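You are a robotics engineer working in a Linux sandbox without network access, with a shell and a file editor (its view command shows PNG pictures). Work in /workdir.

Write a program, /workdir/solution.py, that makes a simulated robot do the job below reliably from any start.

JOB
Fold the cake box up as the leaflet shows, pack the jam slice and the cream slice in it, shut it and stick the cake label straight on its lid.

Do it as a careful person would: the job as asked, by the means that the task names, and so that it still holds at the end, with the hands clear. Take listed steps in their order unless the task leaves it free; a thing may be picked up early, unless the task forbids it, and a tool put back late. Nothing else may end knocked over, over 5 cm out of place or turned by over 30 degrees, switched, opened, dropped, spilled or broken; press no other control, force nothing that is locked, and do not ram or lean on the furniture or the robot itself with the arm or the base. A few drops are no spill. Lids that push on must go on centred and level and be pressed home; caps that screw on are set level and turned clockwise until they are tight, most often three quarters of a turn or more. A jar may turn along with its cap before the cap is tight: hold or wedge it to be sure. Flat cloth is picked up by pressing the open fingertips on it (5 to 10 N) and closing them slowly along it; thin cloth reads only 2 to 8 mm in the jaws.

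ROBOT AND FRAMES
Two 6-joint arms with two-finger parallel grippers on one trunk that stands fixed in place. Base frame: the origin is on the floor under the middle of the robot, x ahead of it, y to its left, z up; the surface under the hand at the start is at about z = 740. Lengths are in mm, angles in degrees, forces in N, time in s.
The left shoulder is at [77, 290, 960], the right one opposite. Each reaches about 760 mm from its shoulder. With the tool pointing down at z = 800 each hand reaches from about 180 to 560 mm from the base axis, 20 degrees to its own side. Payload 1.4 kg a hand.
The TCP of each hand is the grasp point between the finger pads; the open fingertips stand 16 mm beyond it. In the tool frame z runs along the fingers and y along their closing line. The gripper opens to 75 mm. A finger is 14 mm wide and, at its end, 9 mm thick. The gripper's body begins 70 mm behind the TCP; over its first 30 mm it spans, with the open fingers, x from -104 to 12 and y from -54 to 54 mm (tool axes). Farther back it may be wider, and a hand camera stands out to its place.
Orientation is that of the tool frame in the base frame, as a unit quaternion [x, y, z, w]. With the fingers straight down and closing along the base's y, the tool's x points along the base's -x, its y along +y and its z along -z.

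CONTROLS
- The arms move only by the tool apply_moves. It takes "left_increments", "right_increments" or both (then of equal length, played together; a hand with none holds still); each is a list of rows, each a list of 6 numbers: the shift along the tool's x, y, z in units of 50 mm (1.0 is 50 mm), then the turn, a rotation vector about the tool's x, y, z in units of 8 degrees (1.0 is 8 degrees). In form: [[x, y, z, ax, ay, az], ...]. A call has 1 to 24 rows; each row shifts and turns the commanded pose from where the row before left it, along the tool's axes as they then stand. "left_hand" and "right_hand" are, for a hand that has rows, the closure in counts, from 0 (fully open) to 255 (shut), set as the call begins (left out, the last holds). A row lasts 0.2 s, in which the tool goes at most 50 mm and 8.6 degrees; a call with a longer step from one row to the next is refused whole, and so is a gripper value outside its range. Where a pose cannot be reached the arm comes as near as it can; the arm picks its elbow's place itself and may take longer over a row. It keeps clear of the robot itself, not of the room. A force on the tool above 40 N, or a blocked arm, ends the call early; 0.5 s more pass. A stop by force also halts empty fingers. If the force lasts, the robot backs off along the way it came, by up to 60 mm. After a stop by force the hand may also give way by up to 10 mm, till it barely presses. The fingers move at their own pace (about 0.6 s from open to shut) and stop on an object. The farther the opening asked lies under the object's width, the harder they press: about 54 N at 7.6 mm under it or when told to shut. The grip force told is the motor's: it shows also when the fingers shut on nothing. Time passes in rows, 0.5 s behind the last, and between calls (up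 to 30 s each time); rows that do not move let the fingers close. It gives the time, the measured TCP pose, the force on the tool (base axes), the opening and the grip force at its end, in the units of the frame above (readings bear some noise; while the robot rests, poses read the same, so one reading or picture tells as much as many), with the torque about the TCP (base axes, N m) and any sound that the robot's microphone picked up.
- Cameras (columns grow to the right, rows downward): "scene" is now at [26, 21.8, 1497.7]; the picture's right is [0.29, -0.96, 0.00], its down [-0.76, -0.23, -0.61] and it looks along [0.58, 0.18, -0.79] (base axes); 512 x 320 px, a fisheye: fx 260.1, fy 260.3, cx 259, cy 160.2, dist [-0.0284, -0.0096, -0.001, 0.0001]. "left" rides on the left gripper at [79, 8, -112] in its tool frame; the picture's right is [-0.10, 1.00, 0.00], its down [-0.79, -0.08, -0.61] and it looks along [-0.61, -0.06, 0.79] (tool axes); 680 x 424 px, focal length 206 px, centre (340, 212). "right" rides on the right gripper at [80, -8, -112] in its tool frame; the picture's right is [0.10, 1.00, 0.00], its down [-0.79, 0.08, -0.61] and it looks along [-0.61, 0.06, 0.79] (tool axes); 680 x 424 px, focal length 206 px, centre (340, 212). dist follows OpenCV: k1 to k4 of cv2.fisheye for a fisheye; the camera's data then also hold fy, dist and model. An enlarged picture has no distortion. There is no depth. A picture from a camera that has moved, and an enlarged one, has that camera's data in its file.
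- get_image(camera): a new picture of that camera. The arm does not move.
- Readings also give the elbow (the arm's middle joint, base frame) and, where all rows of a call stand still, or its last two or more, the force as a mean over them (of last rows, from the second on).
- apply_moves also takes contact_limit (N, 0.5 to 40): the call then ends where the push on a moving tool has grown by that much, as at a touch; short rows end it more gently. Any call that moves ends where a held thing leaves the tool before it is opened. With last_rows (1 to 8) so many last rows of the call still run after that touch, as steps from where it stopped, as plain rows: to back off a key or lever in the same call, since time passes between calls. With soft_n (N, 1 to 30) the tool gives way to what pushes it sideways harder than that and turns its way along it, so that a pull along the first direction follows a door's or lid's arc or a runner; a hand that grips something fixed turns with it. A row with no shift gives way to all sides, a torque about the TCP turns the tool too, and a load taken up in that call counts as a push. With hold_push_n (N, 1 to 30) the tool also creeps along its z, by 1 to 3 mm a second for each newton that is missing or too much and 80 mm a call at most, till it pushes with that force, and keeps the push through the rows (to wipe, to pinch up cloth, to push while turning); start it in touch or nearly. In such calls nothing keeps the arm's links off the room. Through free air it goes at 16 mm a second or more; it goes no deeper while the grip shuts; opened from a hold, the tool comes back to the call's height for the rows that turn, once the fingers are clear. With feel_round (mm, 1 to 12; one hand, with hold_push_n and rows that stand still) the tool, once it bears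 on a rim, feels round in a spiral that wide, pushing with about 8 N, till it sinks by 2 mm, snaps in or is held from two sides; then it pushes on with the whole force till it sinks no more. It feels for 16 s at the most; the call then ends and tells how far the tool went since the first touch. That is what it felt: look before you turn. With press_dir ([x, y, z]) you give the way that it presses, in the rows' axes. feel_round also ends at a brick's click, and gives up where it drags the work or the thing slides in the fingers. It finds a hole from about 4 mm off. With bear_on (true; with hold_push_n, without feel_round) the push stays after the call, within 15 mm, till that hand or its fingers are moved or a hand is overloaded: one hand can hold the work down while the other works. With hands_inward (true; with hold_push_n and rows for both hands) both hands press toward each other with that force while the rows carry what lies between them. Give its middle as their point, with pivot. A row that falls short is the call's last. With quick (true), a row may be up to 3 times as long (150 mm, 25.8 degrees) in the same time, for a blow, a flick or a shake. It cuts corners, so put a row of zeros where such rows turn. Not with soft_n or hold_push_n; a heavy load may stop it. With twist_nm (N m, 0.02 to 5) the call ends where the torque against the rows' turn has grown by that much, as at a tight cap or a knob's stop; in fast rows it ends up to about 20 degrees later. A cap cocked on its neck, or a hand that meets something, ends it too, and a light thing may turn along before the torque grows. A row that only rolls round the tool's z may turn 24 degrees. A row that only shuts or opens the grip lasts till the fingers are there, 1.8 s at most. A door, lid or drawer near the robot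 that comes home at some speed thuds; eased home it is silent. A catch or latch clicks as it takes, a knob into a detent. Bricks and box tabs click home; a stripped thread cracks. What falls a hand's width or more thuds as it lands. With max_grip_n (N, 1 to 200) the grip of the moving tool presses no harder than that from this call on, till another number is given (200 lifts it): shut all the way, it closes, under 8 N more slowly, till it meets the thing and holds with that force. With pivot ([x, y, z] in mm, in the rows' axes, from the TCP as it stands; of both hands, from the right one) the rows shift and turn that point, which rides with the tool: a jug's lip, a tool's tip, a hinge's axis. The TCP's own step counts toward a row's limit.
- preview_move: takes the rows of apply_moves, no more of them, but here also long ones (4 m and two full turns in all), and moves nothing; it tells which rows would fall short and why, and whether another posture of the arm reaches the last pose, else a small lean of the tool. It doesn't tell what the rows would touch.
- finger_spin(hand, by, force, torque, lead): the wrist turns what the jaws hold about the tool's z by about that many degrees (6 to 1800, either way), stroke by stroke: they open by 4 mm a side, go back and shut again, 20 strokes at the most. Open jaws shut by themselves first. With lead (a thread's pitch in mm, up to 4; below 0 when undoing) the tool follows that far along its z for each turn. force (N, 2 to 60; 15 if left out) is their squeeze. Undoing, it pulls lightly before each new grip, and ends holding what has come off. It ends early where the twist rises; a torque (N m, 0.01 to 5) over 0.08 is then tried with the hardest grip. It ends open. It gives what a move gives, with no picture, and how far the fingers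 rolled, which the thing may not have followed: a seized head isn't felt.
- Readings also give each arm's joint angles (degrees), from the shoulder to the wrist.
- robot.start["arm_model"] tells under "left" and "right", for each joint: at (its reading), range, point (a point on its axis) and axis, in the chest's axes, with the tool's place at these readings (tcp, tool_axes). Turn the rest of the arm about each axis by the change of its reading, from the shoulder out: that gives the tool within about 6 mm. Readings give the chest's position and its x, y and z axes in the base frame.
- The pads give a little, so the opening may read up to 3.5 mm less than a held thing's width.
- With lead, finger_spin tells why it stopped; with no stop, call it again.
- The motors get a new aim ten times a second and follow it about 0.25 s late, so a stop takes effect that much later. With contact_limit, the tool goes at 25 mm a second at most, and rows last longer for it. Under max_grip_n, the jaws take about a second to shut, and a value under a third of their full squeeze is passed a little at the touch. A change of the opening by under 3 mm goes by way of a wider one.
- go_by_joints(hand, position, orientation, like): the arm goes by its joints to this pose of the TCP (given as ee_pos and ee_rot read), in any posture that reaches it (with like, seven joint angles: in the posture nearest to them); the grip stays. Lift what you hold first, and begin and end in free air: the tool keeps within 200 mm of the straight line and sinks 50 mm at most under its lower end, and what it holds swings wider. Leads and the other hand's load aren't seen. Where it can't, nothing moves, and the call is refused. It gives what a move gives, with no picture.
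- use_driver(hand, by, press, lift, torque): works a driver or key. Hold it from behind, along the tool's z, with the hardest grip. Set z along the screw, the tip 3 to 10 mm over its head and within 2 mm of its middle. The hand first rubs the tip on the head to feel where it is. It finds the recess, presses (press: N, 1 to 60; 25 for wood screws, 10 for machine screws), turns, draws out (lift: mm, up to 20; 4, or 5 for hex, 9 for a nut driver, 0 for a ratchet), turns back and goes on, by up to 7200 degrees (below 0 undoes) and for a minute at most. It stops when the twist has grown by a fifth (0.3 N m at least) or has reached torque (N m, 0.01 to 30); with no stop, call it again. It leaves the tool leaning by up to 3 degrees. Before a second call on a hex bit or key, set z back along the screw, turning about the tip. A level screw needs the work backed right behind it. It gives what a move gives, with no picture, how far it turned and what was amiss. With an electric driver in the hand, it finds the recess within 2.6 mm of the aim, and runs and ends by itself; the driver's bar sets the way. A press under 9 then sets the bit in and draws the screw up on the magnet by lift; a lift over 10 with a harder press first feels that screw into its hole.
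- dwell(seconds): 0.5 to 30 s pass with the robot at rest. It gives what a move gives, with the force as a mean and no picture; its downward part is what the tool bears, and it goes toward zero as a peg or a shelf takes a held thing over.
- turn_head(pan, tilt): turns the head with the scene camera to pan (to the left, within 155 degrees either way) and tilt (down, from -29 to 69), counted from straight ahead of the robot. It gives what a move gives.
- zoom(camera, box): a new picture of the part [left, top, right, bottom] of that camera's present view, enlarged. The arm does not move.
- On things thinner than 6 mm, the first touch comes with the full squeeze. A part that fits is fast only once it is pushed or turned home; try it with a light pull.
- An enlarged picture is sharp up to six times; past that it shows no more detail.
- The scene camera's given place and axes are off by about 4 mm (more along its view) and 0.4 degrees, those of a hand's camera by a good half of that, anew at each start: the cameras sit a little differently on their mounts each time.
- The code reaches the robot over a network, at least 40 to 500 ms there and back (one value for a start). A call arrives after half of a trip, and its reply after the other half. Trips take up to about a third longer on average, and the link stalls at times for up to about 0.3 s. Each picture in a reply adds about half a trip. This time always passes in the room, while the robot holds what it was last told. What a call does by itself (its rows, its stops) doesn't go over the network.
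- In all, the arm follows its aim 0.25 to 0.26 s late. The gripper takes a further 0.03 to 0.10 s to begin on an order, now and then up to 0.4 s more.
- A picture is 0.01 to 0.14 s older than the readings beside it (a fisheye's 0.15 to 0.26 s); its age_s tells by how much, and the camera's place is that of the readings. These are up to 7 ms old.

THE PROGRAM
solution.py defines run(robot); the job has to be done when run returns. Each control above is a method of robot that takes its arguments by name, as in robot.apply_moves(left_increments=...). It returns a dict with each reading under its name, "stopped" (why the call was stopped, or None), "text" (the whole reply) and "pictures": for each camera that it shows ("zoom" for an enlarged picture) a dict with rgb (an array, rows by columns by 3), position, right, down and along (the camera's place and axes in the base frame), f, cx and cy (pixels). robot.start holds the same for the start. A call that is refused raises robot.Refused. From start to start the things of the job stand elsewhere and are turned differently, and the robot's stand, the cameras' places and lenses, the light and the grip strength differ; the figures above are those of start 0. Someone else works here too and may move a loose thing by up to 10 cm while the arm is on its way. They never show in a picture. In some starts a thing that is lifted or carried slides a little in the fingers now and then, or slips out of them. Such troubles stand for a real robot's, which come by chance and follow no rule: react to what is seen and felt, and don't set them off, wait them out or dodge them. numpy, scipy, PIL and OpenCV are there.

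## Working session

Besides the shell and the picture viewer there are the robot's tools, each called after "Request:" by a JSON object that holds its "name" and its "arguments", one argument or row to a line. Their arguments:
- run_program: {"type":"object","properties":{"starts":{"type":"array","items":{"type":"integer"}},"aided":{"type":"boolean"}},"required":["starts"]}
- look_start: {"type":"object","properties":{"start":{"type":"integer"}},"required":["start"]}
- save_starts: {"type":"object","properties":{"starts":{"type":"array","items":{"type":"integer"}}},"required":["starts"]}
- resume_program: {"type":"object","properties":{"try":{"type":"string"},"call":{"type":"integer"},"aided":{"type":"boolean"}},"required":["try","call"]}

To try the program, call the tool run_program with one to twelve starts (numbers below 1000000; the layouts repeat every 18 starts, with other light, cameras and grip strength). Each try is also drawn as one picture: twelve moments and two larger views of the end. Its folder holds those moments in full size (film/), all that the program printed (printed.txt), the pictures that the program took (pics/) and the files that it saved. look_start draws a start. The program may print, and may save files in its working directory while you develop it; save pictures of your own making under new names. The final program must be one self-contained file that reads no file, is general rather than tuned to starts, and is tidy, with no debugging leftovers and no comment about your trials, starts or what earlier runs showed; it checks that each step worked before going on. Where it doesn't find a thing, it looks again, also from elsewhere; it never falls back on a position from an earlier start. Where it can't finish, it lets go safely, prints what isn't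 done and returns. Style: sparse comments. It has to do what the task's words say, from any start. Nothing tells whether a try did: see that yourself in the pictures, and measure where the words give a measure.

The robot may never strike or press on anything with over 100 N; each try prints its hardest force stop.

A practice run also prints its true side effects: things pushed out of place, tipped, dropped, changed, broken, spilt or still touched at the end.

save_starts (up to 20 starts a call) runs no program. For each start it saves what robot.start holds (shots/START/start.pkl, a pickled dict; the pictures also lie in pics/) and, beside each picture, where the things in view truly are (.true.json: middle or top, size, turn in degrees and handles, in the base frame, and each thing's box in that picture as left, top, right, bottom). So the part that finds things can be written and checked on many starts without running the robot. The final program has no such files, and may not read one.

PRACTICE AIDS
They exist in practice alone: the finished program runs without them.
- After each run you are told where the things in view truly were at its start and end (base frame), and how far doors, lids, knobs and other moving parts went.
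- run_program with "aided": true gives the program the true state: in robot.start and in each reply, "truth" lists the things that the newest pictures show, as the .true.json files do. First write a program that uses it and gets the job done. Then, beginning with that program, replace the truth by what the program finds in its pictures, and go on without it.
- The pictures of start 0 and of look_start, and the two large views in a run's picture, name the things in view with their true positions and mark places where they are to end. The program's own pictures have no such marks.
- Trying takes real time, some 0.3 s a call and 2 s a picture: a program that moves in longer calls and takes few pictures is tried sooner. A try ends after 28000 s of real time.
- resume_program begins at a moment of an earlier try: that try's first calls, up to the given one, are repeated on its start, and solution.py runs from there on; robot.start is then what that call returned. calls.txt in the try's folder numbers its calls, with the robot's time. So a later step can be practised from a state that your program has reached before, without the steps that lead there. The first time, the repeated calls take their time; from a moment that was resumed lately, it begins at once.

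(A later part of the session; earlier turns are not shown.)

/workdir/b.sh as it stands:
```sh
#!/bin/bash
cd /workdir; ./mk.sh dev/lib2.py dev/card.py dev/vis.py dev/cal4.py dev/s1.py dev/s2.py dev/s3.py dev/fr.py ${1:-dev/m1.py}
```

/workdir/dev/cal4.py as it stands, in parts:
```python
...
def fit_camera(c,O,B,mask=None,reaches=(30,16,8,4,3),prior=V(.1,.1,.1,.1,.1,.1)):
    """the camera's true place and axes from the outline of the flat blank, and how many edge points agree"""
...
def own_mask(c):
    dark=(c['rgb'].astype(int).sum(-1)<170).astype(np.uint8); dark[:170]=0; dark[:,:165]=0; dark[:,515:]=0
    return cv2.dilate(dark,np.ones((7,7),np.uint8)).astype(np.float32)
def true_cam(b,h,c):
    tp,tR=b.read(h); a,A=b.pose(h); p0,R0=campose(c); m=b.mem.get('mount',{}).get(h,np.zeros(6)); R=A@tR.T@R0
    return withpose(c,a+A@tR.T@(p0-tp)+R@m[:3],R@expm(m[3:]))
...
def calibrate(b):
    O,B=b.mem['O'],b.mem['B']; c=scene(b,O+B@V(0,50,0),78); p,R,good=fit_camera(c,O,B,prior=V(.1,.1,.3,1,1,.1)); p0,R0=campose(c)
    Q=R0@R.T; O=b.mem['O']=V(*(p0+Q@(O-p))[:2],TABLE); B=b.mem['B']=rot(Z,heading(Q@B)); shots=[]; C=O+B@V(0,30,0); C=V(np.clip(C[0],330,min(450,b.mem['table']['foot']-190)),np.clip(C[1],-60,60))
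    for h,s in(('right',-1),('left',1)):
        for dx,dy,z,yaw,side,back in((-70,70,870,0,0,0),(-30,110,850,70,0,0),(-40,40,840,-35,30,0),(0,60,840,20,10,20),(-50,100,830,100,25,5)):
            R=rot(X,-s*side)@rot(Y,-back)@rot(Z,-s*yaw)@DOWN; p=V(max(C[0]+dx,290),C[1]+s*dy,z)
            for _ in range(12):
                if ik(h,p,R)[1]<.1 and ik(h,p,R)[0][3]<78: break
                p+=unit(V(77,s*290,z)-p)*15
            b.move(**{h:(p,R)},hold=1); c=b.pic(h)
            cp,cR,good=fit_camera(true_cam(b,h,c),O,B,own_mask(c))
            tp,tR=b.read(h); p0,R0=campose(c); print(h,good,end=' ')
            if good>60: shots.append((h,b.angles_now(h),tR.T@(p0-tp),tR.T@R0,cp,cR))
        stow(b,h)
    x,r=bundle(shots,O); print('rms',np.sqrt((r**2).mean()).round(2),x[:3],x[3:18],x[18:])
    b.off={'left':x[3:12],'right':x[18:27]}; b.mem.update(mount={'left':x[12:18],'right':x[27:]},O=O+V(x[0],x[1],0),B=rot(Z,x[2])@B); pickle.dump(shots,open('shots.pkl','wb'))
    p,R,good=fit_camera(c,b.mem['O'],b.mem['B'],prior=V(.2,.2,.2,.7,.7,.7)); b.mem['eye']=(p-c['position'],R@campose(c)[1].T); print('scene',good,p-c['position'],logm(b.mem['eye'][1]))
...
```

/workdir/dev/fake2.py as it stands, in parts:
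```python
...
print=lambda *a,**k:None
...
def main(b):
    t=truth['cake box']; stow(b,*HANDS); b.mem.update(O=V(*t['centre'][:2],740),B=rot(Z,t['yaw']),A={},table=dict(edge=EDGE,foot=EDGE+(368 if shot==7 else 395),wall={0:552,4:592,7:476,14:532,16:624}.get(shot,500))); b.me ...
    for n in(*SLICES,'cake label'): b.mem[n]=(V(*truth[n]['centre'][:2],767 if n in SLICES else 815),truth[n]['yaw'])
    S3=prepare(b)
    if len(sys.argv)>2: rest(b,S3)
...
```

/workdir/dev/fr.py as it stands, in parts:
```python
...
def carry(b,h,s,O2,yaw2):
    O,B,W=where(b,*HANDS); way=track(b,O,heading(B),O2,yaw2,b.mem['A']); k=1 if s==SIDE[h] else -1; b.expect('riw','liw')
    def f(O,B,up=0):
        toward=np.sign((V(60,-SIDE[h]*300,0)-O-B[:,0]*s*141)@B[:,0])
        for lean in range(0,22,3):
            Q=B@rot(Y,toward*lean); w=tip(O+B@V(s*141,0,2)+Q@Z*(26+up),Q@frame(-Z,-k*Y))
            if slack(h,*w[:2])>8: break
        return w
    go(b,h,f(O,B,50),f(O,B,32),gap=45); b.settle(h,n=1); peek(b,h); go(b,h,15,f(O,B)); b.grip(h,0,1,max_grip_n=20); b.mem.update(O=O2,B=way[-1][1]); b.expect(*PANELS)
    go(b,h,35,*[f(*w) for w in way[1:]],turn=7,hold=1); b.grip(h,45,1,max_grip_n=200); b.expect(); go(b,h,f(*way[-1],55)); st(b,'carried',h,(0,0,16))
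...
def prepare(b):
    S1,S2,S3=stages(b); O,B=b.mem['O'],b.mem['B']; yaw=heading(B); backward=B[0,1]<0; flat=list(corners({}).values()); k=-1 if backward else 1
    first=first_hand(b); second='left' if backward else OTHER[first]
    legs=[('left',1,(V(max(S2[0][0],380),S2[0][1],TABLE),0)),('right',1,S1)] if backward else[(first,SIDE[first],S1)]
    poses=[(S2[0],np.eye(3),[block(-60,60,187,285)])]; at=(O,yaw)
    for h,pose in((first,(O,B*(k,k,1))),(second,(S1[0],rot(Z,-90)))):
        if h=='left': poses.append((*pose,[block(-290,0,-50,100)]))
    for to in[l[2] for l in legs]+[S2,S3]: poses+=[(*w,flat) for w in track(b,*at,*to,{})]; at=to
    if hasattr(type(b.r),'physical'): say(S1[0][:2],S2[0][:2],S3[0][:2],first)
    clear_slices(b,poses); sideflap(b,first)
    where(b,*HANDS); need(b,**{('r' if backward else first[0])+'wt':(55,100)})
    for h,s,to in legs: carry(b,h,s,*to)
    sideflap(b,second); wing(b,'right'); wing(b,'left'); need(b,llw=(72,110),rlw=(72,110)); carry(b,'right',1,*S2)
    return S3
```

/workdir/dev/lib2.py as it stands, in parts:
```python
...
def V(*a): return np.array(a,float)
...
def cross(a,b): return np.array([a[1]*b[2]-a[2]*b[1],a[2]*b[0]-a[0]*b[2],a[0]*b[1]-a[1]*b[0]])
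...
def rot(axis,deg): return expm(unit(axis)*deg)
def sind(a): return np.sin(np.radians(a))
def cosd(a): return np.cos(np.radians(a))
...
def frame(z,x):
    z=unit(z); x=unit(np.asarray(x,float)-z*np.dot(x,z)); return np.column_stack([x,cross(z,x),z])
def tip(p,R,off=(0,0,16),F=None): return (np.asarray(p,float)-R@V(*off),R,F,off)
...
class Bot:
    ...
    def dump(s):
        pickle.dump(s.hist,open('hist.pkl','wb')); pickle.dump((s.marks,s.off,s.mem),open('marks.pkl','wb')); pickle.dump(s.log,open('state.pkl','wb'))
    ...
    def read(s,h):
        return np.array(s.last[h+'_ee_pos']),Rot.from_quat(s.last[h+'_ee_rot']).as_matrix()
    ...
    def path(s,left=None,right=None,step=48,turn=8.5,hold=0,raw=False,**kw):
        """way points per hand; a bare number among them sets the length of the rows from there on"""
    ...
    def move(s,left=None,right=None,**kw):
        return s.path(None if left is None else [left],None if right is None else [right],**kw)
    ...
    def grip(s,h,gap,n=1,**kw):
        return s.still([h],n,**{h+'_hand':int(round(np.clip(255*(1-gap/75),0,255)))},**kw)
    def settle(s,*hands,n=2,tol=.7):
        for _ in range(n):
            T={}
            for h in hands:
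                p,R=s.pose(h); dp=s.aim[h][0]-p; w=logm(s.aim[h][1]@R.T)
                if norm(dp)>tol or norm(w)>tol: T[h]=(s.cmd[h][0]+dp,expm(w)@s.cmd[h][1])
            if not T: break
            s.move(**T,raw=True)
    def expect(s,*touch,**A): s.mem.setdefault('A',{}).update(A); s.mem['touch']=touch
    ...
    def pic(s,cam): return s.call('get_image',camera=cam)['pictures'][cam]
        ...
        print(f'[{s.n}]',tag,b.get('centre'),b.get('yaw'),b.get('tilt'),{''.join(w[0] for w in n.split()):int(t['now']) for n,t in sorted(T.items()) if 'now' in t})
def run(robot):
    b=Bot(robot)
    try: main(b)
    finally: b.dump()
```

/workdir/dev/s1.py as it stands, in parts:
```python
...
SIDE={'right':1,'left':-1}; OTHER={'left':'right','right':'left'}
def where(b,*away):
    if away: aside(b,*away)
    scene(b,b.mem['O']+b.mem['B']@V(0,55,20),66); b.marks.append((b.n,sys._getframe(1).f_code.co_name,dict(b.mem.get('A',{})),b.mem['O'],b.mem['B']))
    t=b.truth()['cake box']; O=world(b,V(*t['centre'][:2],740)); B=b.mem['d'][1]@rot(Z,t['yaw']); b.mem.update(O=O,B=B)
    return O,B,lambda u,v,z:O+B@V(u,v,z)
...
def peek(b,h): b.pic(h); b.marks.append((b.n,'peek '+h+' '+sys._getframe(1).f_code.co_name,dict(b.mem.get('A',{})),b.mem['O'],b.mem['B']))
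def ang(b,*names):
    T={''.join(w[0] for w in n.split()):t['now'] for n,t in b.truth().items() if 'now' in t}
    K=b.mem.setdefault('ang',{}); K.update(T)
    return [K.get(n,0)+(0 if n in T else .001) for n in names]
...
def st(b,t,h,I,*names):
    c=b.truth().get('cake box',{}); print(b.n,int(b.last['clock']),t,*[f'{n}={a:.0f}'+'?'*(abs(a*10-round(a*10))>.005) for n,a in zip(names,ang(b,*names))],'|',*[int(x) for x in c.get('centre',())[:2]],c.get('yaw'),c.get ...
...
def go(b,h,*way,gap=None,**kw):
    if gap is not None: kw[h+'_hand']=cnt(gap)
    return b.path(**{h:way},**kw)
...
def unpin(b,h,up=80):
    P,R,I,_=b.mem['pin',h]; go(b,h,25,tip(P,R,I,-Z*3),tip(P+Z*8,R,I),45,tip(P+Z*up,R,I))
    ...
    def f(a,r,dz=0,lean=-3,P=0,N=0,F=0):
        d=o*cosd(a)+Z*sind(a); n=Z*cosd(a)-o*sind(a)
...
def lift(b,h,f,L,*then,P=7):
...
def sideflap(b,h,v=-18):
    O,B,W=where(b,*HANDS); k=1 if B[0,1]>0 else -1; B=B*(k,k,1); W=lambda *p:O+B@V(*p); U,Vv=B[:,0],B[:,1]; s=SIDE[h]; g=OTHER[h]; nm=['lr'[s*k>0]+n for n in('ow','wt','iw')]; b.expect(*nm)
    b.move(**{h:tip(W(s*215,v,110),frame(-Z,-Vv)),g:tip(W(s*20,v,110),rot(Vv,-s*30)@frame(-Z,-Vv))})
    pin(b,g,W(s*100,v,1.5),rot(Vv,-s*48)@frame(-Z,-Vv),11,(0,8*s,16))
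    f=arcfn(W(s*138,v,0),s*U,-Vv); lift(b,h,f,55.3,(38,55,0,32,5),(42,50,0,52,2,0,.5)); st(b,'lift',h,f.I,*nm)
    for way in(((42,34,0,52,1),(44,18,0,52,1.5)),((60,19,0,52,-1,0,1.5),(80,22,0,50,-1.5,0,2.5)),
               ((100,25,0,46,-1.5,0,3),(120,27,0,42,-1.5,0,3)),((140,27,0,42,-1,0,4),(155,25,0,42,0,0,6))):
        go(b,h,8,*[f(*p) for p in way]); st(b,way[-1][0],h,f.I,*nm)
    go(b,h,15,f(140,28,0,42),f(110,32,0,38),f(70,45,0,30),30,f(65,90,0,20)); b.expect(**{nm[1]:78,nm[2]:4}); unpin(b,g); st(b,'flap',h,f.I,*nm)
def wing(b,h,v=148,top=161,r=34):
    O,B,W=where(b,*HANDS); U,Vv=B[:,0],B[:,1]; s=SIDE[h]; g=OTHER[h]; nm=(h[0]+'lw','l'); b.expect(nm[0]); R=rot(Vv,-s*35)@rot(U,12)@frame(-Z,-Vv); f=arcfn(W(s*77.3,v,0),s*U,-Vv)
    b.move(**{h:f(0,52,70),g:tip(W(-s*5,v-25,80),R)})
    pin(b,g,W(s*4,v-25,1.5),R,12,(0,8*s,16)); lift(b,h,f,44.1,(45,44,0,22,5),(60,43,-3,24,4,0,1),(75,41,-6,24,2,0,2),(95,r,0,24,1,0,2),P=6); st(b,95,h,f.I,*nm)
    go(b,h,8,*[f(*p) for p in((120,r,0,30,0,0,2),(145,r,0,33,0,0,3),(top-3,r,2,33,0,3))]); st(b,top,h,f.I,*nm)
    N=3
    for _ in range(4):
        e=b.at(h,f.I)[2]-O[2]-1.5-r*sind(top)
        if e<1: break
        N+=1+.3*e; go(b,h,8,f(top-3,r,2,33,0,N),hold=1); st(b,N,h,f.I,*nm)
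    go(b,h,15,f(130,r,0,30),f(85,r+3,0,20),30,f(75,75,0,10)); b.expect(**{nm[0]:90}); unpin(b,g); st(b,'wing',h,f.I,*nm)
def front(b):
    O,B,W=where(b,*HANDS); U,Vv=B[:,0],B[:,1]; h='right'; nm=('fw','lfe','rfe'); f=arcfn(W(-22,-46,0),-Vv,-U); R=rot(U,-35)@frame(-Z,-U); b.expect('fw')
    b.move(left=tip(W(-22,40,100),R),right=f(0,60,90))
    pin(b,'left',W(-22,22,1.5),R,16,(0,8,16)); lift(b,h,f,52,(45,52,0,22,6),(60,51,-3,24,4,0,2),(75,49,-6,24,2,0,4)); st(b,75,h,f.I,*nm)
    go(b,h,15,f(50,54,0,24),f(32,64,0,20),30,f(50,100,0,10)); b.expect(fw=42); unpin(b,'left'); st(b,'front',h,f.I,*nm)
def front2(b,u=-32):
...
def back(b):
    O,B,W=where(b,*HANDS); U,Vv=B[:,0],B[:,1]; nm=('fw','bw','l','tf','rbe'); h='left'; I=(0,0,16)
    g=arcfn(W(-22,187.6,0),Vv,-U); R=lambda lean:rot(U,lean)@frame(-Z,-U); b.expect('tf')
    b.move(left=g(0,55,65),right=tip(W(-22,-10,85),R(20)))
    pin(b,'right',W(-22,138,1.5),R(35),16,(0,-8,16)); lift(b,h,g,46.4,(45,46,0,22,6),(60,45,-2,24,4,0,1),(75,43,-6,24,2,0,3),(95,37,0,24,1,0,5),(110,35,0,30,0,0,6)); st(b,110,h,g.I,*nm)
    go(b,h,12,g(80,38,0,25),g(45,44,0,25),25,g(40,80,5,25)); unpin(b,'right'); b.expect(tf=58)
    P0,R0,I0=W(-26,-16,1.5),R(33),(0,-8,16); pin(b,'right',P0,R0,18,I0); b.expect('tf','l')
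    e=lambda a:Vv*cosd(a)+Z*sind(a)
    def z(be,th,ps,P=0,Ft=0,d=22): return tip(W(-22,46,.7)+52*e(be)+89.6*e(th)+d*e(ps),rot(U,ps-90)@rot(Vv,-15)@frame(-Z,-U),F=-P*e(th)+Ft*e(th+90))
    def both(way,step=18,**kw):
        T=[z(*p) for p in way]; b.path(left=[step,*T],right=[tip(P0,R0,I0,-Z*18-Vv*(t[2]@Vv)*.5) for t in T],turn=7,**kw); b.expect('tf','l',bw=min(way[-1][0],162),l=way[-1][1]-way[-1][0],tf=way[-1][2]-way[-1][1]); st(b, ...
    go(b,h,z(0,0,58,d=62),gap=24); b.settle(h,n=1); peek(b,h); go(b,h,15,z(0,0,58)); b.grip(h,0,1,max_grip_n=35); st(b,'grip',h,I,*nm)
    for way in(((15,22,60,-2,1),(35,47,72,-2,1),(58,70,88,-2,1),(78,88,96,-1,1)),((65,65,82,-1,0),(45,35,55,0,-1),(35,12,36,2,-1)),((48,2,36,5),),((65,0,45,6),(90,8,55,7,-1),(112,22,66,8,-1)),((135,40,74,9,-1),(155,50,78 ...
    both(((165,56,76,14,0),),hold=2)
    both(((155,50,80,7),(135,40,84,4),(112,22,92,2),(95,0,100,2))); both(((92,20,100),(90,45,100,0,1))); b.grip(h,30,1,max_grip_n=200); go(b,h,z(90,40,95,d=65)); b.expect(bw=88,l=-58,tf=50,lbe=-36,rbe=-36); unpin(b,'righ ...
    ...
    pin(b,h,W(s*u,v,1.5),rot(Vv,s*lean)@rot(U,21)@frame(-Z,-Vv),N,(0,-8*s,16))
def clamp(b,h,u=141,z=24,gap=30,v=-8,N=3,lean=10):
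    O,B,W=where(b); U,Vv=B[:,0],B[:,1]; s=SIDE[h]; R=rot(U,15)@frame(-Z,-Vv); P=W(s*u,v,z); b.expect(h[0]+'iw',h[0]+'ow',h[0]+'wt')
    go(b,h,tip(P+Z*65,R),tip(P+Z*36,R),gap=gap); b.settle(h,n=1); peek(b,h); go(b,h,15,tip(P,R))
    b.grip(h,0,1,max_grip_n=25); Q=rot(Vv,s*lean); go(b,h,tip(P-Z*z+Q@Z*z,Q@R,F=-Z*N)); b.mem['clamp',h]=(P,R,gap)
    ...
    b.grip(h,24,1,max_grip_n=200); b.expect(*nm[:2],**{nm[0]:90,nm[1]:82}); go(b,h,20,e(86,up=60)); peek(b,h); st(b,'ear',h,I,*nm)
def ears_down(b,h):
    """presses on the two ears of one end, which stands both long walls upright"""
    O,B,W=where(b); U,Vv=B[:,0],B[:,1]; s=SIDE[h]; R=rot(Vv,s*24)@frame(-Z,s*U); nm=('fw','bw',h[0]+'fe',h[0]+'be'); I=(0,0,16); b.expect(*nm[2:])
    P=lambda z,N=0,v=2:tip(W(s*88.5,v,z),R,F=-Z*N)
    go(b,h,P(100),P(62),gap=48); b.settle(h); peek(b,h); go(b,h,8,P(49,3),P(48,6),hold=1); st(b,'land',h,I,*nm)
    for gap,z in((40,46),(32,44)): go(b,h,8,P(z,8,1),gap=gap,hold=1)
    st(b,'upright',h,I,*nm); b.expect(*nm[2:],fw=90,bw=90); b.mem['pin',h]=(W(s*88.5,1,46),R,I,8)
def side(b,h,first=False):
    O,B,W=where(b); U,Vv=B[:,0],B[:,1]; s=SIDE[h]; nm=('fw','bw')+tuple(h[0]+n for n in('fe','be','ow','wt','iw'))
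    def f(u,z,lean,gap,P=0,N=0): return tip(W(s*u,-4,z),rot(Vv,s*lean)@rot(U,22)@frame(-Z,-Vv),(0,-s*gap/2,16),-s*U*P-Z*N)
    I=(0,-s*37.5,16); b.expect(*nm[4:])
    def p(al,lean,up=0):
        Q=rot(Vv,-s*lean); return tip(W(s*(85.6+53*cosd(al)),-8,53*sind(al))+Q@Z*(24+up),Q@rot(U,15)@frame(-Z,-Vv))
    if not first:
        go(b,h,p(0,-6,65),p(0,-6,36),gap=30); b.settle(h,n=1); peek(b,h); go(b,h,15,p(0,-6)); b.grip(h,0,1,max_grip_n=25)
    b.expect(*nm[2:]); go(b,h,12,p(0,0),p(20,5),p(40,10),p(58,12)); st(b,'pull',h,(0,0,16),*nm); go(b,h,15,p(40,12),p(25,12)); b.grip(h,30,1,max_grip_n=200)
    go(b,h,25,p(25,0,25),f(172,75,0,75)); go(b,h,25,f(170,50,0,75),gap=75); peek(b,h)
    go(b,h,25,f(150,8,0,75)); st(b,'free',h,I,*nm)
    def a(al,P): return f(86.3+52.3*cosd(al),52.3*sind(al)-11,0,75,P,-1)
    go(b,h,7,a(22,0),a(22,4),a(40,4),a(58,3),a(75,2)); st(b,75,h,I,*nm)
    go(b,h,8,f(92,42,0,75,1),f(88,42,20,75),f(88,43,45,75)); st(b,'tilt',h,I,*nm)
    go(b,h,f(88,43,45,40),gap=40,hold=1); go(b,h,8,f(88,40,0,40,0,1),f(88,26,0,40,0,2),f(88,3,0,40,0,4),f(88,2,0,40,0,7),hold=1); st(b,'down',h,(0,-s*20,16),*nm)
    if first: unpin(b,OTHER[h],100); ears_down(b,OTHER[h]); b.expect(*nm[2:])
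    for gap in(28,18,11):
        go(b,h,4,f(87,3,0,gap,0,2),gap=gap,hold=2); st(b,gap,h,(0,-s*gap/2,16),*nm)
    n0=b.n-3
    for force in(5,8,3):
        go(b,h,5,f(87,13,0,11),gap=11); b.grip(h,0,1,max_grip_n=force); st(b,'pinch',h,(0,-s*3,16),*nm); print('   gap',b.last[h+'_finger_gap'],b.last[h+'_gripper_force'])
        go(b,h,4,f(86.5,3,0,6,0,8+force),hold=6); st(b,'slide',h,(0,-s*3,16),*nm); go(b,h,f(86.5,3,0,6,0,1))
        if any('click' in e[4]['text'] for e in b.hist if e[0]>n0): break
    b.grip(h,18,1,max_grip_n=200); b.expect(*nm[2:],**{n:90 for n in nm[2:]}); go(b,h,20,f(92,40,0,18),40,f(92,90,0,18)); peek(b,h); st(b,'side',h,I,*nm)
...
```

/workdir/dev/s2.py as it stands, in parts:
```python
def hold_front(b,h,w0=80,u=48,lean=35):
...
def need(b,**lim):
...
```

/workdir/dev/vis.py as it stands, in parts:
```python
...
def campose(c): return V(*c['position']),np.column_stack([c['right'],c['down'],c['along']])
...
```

```bash
cd /workdir && cat > dev/ed.py <<'E'
class Ed:
    def __init__(s,f): s.f='/workdir/dev/'+f; s.t=open(s.f).read()
    def __enter__(s): return s
    def __exit__(s,*e):
        if not e[0]: open(s.f,'w').write(s.t)
    def sub(s,a,b):
        assert s.t.count(a)==1,(a,s.t.count(a)); s.t=s.t.replace(a,b)
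    def cut(s,a,z,new):
        i=s.t.index(a); j=s.t.index(z,i+1) if z else len(s.t); s.t=s.t[:i]+new+s.t[j:]
E
python3 - <<'E'
import sys; sys.path.insert(0,'dev')
from ed import Ed
with Ed('lib2.py') as e:
    e.cut("def run(robot):",None,'''def run(robot):
    import contextlib,traceback
    b=Bot(robot); err='done'
    with open('log.txt','w') as f,contextlib.redirect_stdout(f) if not hasattr(type(robot),'physical') else contextlib.nullcontext():
        try: main(b)
        except Exception as e:
            err=repr(e)[:100]+' '+' '.join(f'{t.name}:{t.lineno}' for t in traceback.extract_tb(e.__traceback__)[1:5]); print(traceback.format_exc())
        finally: b.dump()
    print(b.n,err)
''')
with Ed('cal4.py') as e:
    e.sub("b.move(**{h:(p,R)},hold=1); c=b.pic(h)\n            cp,cR,good=fit_camera(true_cam(b,h,c),O,B,own_mask(c))\n            tp,tR=b.read(h); p0,R0=campose(c);","b.move(**{h:(p,R)},hold=1); view=b.pic(h)\n            cp,cR,good=fit_camera(true_cam(b,h,view),O,B,own_mask(view))\n            tp,tR=b.read(h); p0,R0=campose(view);")
with Ed('s1.py') as e:
    e.sub("lift(b,h,f,55.3,(38,55,0,32,5),(42,50,0,52,2,0,.5)); st","lift(b,h,f,55.3,(38,55,0,34,5),(47,54,0,52,3,0,.5),(57,51,0,52,2,0,1),(64,45,0,52,1,0,1)); st")
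    e.sub("for way in(((42,34,0,52,1),(44,18,0,52,1.5)),((60,19,0,52,-1,0,1.5),(80,22,0,50,-1.5,0,2.5)),\n               ((100,25,0,46,-1.5,0,3),","for way in(((66,32,0,52,1.5,0,1.5),(66,18,0,52,2,0,2)),((76,20,0,52,-1,0,2.5),(88,22,0,50,-1.5,0,2.5)),\n               ((104,25,0,46,-1.5,0,3),")
    e.sub("(45,44,0,22,5),(60,43,-3,24,4,0,1),(75,41,-6,24,2,0,2),(95,r,0,24,1,0,2),P=6)","(45,44,0,26,5,0,.5),(58,44,0,35,4,0,1),(70,42,0,35,3,0,1.5),(85,38,0,35,2,0,2),(100,r,0,33,1,0,2),P=6)")
    e.sub("(45,52,0,22,6),(60,51,-3,24,4,0,2),(75,49,-6,24,2,0,4))","(45,52,0,28,6,0,1),(58,52,0,40,4,0,2),(70,48,0,42,3,0,3),(78,45,0,42,1,0,4))")
    e.sub("f(50,54,0,24),f(32,64,0,20),30","f(50,50,0,42),f(30,64,0,35),30")
    e.sub("(45,46,0,22,6),(60,45,-2,24,4,0,1),(75,43,-6,24,2,0,3),(95,37,0,24,1,0,5),(110,35,0,30,0,0,6))","(45,46,0,26,6,0,1),(58,46,0,35,4,0,2),(70,44,0,35,3,0,3),(85,40,0,35,2,0,4),(100,36,0,33,1,0,5),(112,35,0,30,0,0,6))")
    e.cut("def clamp(","def ears_down",'''def handle_at(b,s):
    """where along the box open jaws come down round the upright inner wall"""
    wt,iw=ang(b,*['lr'[s>0]+n for n in('wt','iw')])
    return float(np.clip(137.9+4.7*cosd(wt)+38*cosd(wt+iw),130,165)) if wt+iw>20 else 146
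def clamp(b,h,z=24,v=-8,N=3,lean=20):
    O,B,W=where(b); U,Vv=B[:,0],B[:,1]; s=SIDE[h]; R=rot(U,15)@frame(-Z,-Vv); P=W(s*handle_at(b,s),v,z); b.expect(h[0]+'iw',h[0]+'ow',h[0]+'wt')
    go(b,h,tip(P+Z*65,R),tip(P+Z*38,R),gap=42); b.settle(h,n=1); peek(b,h); go(b,h,15,tip(P,R))
    b.grip(h,0,1,max_grip_n=25); Q=rot(Vv,s*lean); P=W(s*140,v,1)+Q@Z*z; go(b,h,tip(P,Q@R,F=-Z*N)); b.mem['clamp',h]=(P,Q@R); st(b,'clamp',h,(0,0,16),h[0]+'ow',h[0]+'wt',h[0]+'iw')
def unclamp(b,h):
    P,R=b.mem['clamp',h]; b.expect(h[0]+'iw',h[0]+'ow',h[0]+'wt'); go(b,h,tip(P,R)); b.grip(h,30,1,max_grip_n=200); go(b,h,tip(P-R[:,2]*70,R))
def ear(b,h,t,top=152):
    O,B,W=where(b); U,Vv=B[:,0],B[:,1]; s=SIDE[h]; nm=('fw',h[0]+'fe') if t<0 else('bw',h[0]+'be',h[0]+'lw','l'); I=(0,0,16); a0=-36
    def e(a,up=0,yaw=None,r=33,z=26,N=0,lean=28):
        P=W(s*83.3,t*46,z+.7)+(s*U*cosd(a)-t*Vv*sind(a))*r
        y=a if yaw is None else yaw; o=s*U*cosd(y)-t*Vv*sind(y); R=rot(cross(Z,o),lean if t>0 else -11)@frame(-Z,t*o)
        return tip(P-R[:,2]*up,R,F=-Z*N)
    k,gap=(dict(yaw=20,r=30),46) if t<0 else(dict(yaw=-10,lean=33,r=31),38); b.expect(**{nm[0]:92,nm[1]:a0})
    go(b,h,e(a0,up=65,**k),e(a0,up=32,**k),gap=gap); b.settle(h,n=1); peek(b,h); go(b,h,15,e(a0,**k)); b.expect(*nm[:2]); st(b,'at',h,I,*nm)
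    if t<0: go(b,h,10,e(a0/2,yaw=20,r=26),e(5,yaw=20,r=25),e(25,r=26),e(45,r=31),gap=16)
    else: go(b,h,10,e(a0/2,yaw=-6,r=30),e(0,r=30),e(20,r=30),e(40,r=32),gap=16)
    b.grip(h,0,1,max_grip_n=8); st(b,'grip',h,I,*nm)
    go(b,h,12,*[e(a,N=1.5) for a in(65,90,120,top)]); st(b,top,h,I,*nm); go(b,h,15,e(120),e(88))
    b.grip(h,24,1,max_grip_n=200); b.expect(*nm[:2],**{nm[0]:90,nm[1]:82}); go(b,h,20,e(86,up=60)); peek(b,h); st(b,'ear',h,I,*nm)
''')
    e.sub("go(b,h,P(100),P(62),gap=48)","P0,R0,I0,_=b.mem['pin',h]; go(b,h,25,tip(P0,R0,I0,-Z*3),tip(P0+Z*8,R0,I0),tip(W(s*62,-4,64),R0,I0),tip(W(s*88,0,74),R0,I0),P(74),P(62)); b.grip(h,48)")
    e.sub("if first: unpin(b,OTHER[h],100); ears_down","if first: ears_down")
    e.sub("go(b,h,p(0,-6,65),p(0,-6,36),gap=30); b.settle(h,n=1); peek(b,h); go(b,h,15,p(0,-6));","R=p(0,-6)[1]; P=W(s*handle_at(b,s),-8,24); go(b,h,tip(P+Z*65,R),tip(P+Z*38,R),gap=42); b.settle(h,n=1); peek(b,h); go(b,h,15,tip(P,R));")
with Ed('fr.py') as e:
    e.sub("def f(O,B,up=0):\n        toward","def f(O,B,up=0,u=141):\n        toward")
    e.sub("O+B@V(s*141,0,2)+Q@Z*(26+up)","O+B@V(s*u,0,2)+Q@Z*(26+up)")
    e.sub("go(b,h,f(O,B,50),f(O,B,32),gap=45); b.settle(h,n=1); peek(b,h); go(b,h,15,f(O,B));","u=handle_at(b,s); go(b,h,f(O,B,50,u),f(O,B,32,u),gap=45); b.settle(h,n=1); peek(b,h); go(b,h,15,f(O,B,0,u));")
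    e.sub("need(b,**{('r' if backward else first[0])+'wt':(55,100)})","need(b,**{('r' if backward else first[0])+'wt':(45,100)})")
E
./b.sh && (timeout 500 python3 dev/fake2.py 0 all > /tmp/d0.txt 2>&1 & timeout 500 python3 dev/fake2.py 10 all > /tmp/d7.txt 2>&1; wait; cut -c1-420 /tmp/d0.txt /tmp/d7.txt); grep -h "scene\|CAL" runs/074*/printed.txt
```

```text
[345. -10.] [355. -70.] [360. -10.] right
jam slice [343. 174. 767.] -146 grip 34 0 to [410. 375. 747.] 0 room 95
cream slice [386. 272. 767.] -6 grip -6 0 to [505. 330. 747.] 0 room 78
sideflap 1 | right deck 12,1,cam,L403;
back 0 | r>bw 2,up9,0,L445;
front2 0 | l>bw 0,up52,0,L427; l>l 0,up56,0,L427;
ear 1 | r>rfe 1,up25,0,L466;
ear 2 | r>l -1,up21,3,L470;
ear 3 | l>lfe 1,up25,0,L466;
ear 4 | l>l -1,up21,3,L470;
holder 1 | l>llw 2,up92,0,L448;
side 1 | l>llw 2,up92,0,L494;
holder 2 | r>rlw 2,up92,0,L448;
main 0 | r>rlw 2,up92,0,L0;
shut 0 | l>llw -3,up92,0,L532;
label 0 | P right feeder 0,0,fing,L630;
dry run done
[345.   87.5] [355.   22.5] [360.   -2.5] left
jam slice [444. 286. 767.] -169 grip 11 0 to [400. 380. 747.] 0 room 75
cream slice [578. 171. 767.] -43 grip -43 15 to [495. 335. 747.] 0 room 77
sideflap 1 | left LEAN -2,L403; P left deck 4,9,cam,L403; left deck 6,4,cam,L403;
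wing 1 | right LEAN -6,L410;
back 0 | r>bw 2,up9,0,L445;
front2 0 | l>bw 0,up52,0,L427; l>l 0,up56,0,L427;
carry 3 | r>rlw -4,up92,0,L591;
ear 1 | r>rfe 1,up25,0,L466;
ear 2 | r>l -1,up21,3,L470;
ear 3 | l>lfe 1,up25,0,L466;
ear 4 | l>l -1,up21,3,L470;
holder 1 | l>llw 2,up92,0,L448;
side 1 | l>llw 2,up92,0,L494;
holder 2 | r>rlw 2,up92,0,L448;
main 0 | r>rlw 2,up92,0,L0;
shut 0 | l>llw -3,up92,0,L532;
label 0 | P right feeder 0,0,fing,L630;
dry run done
scene 179 [-3.9 -5.7  3.7] [-0.4 -3.  -0.3]
CAL 26 [-0.1 -0.6  0. ] 0.41647464146959157
scene 196 [-11.4   6.1   1. ] [0.3 0.1 4.4]
CAL 26 [-0.8  0.   0. ] -0.26511038723924035
scene 202 [ 4.   2.8 -2.2] [0.6 1.6 0.5]
CAL 26 [1.3 0.3 0. ] 0.17987621837970694
scene 192 [-6.9 -3.9  0.3] [-0.4 -1.   2.2]
CAL 26 [1.6 0.  0. ] -0.20643523688700127
scene 177 [-4.  -9.  -0.5] [-2.6 -1.  -1.1]
CAL 26 [-0.5  0.2  0. ] -0.1546703566397077
scene 171 [-0.6 10.6 -6.1] [1.7 4.4 3.3]
CAL 26 [ 1.6 -0.1  0. ] -0.16946948985496754
```

```bash
cd /workdir && wc -l dev/*.py solution.py && cat b.sh
```

```text
    34 dev/cal.py
    27 dev/cal1.py
    27 dev/cal2.py
    46 dev/cal3.py
    79 dev/cal4.py
    21 dev/cal5.py
    56 dev/cal6.py
    17 dev/cal7.py
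    30 dev/cal8.py
    26 dev/card.py
    18 dev/coll1.py
    54 dev/coll2.py
    27 dev/coll3.py
    33 dev/coll4.py
    13 dev/coll5.py
    25 dev/deck1.py
    24 dev/e1.py
    24 dev/e10.py
     7 dev/e11.py
     7 dev/e12.py
    12 dev/e13.py
    18 dev/e14.py
    20 dev/e15.py
    17 dev/e16.py
    23 dev/e17.py
     4 dev/e18.py
    12 dev/e19.py
    20 dev/e2.py
    11 dev/e20.py
    12 dev/e21.py
    15 dev/e22.py
    13 dev/e23.py
    32 dev/e24.py
    16 dev/e25.py
     4 dev/e26.py
    23 dev/e27.py
    26 dev/e28.py
    34 dev/e29.py
    14 dev/e3.py
    36 dev/e30.py
     3 dev/e31.py
    13 dev/e32.py
     4 dev/e33.py
     5 dev/e34.py
    15 dev/e35.py
    25 dev/e36.py
    18 dev/e37.py
    24 dev/e38.py
     7 dev/e39.py
     9 dev/e4.py
    14 dev/e40.py
    18 dev/e41.py
     5 dev/e42.py
    16 dev/e5.py
    17 dev/e6.py
    14 dev/e7.py
    17 dev/e8.py
    17 dev/e9.py
     9 dev/ed.py
    90 dev/fake.py
   104 dev/fake2.py
   109 dev/fr.py
    16 dev/geo.py
    32 dev/geo2.py
     7 dev/ha.py
     8 dev/hl.py
     7 dev/hs.py
    14 dev/kin.py
    18 dev/kp.py
    11 dev/kp2.py
    18 dev/label0.py
    19 dev/lay.py
   100 dev/lib0.py
   138 dev/lib1.py
   173 dev/lib2.py
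    14 dev/lid.py
    10 dev/m1.py
    14 dev/off.py
     9 dev/pk.py
     8 dev/recal.py
    18 dev/rect.py
   147 dev/s1.py
   140 dev/s1_old.py
    16 dev/s2.py
    22 dev/s3.py
    20 dev/sup.py
    11 dev/t_hold.py
     6 dev/tr.py
    78 dev/vis.py
    52 dev/vis0.py
    22 dev/x0.py
    29 dev/x1.py
    40 dev/x2.py
    49 dev/x3.py
    34 dev/x4.py
   660 solution.py
  3470 total
#!/bin/bash
cd /workdir; ./mk.sh dev/lib2.py dev/card.py dev/vis.py dev/cal4.py dev/s1.py dev/s2.py dev/s3.py dev/fr.py ${1:-dev/m1.py}
```

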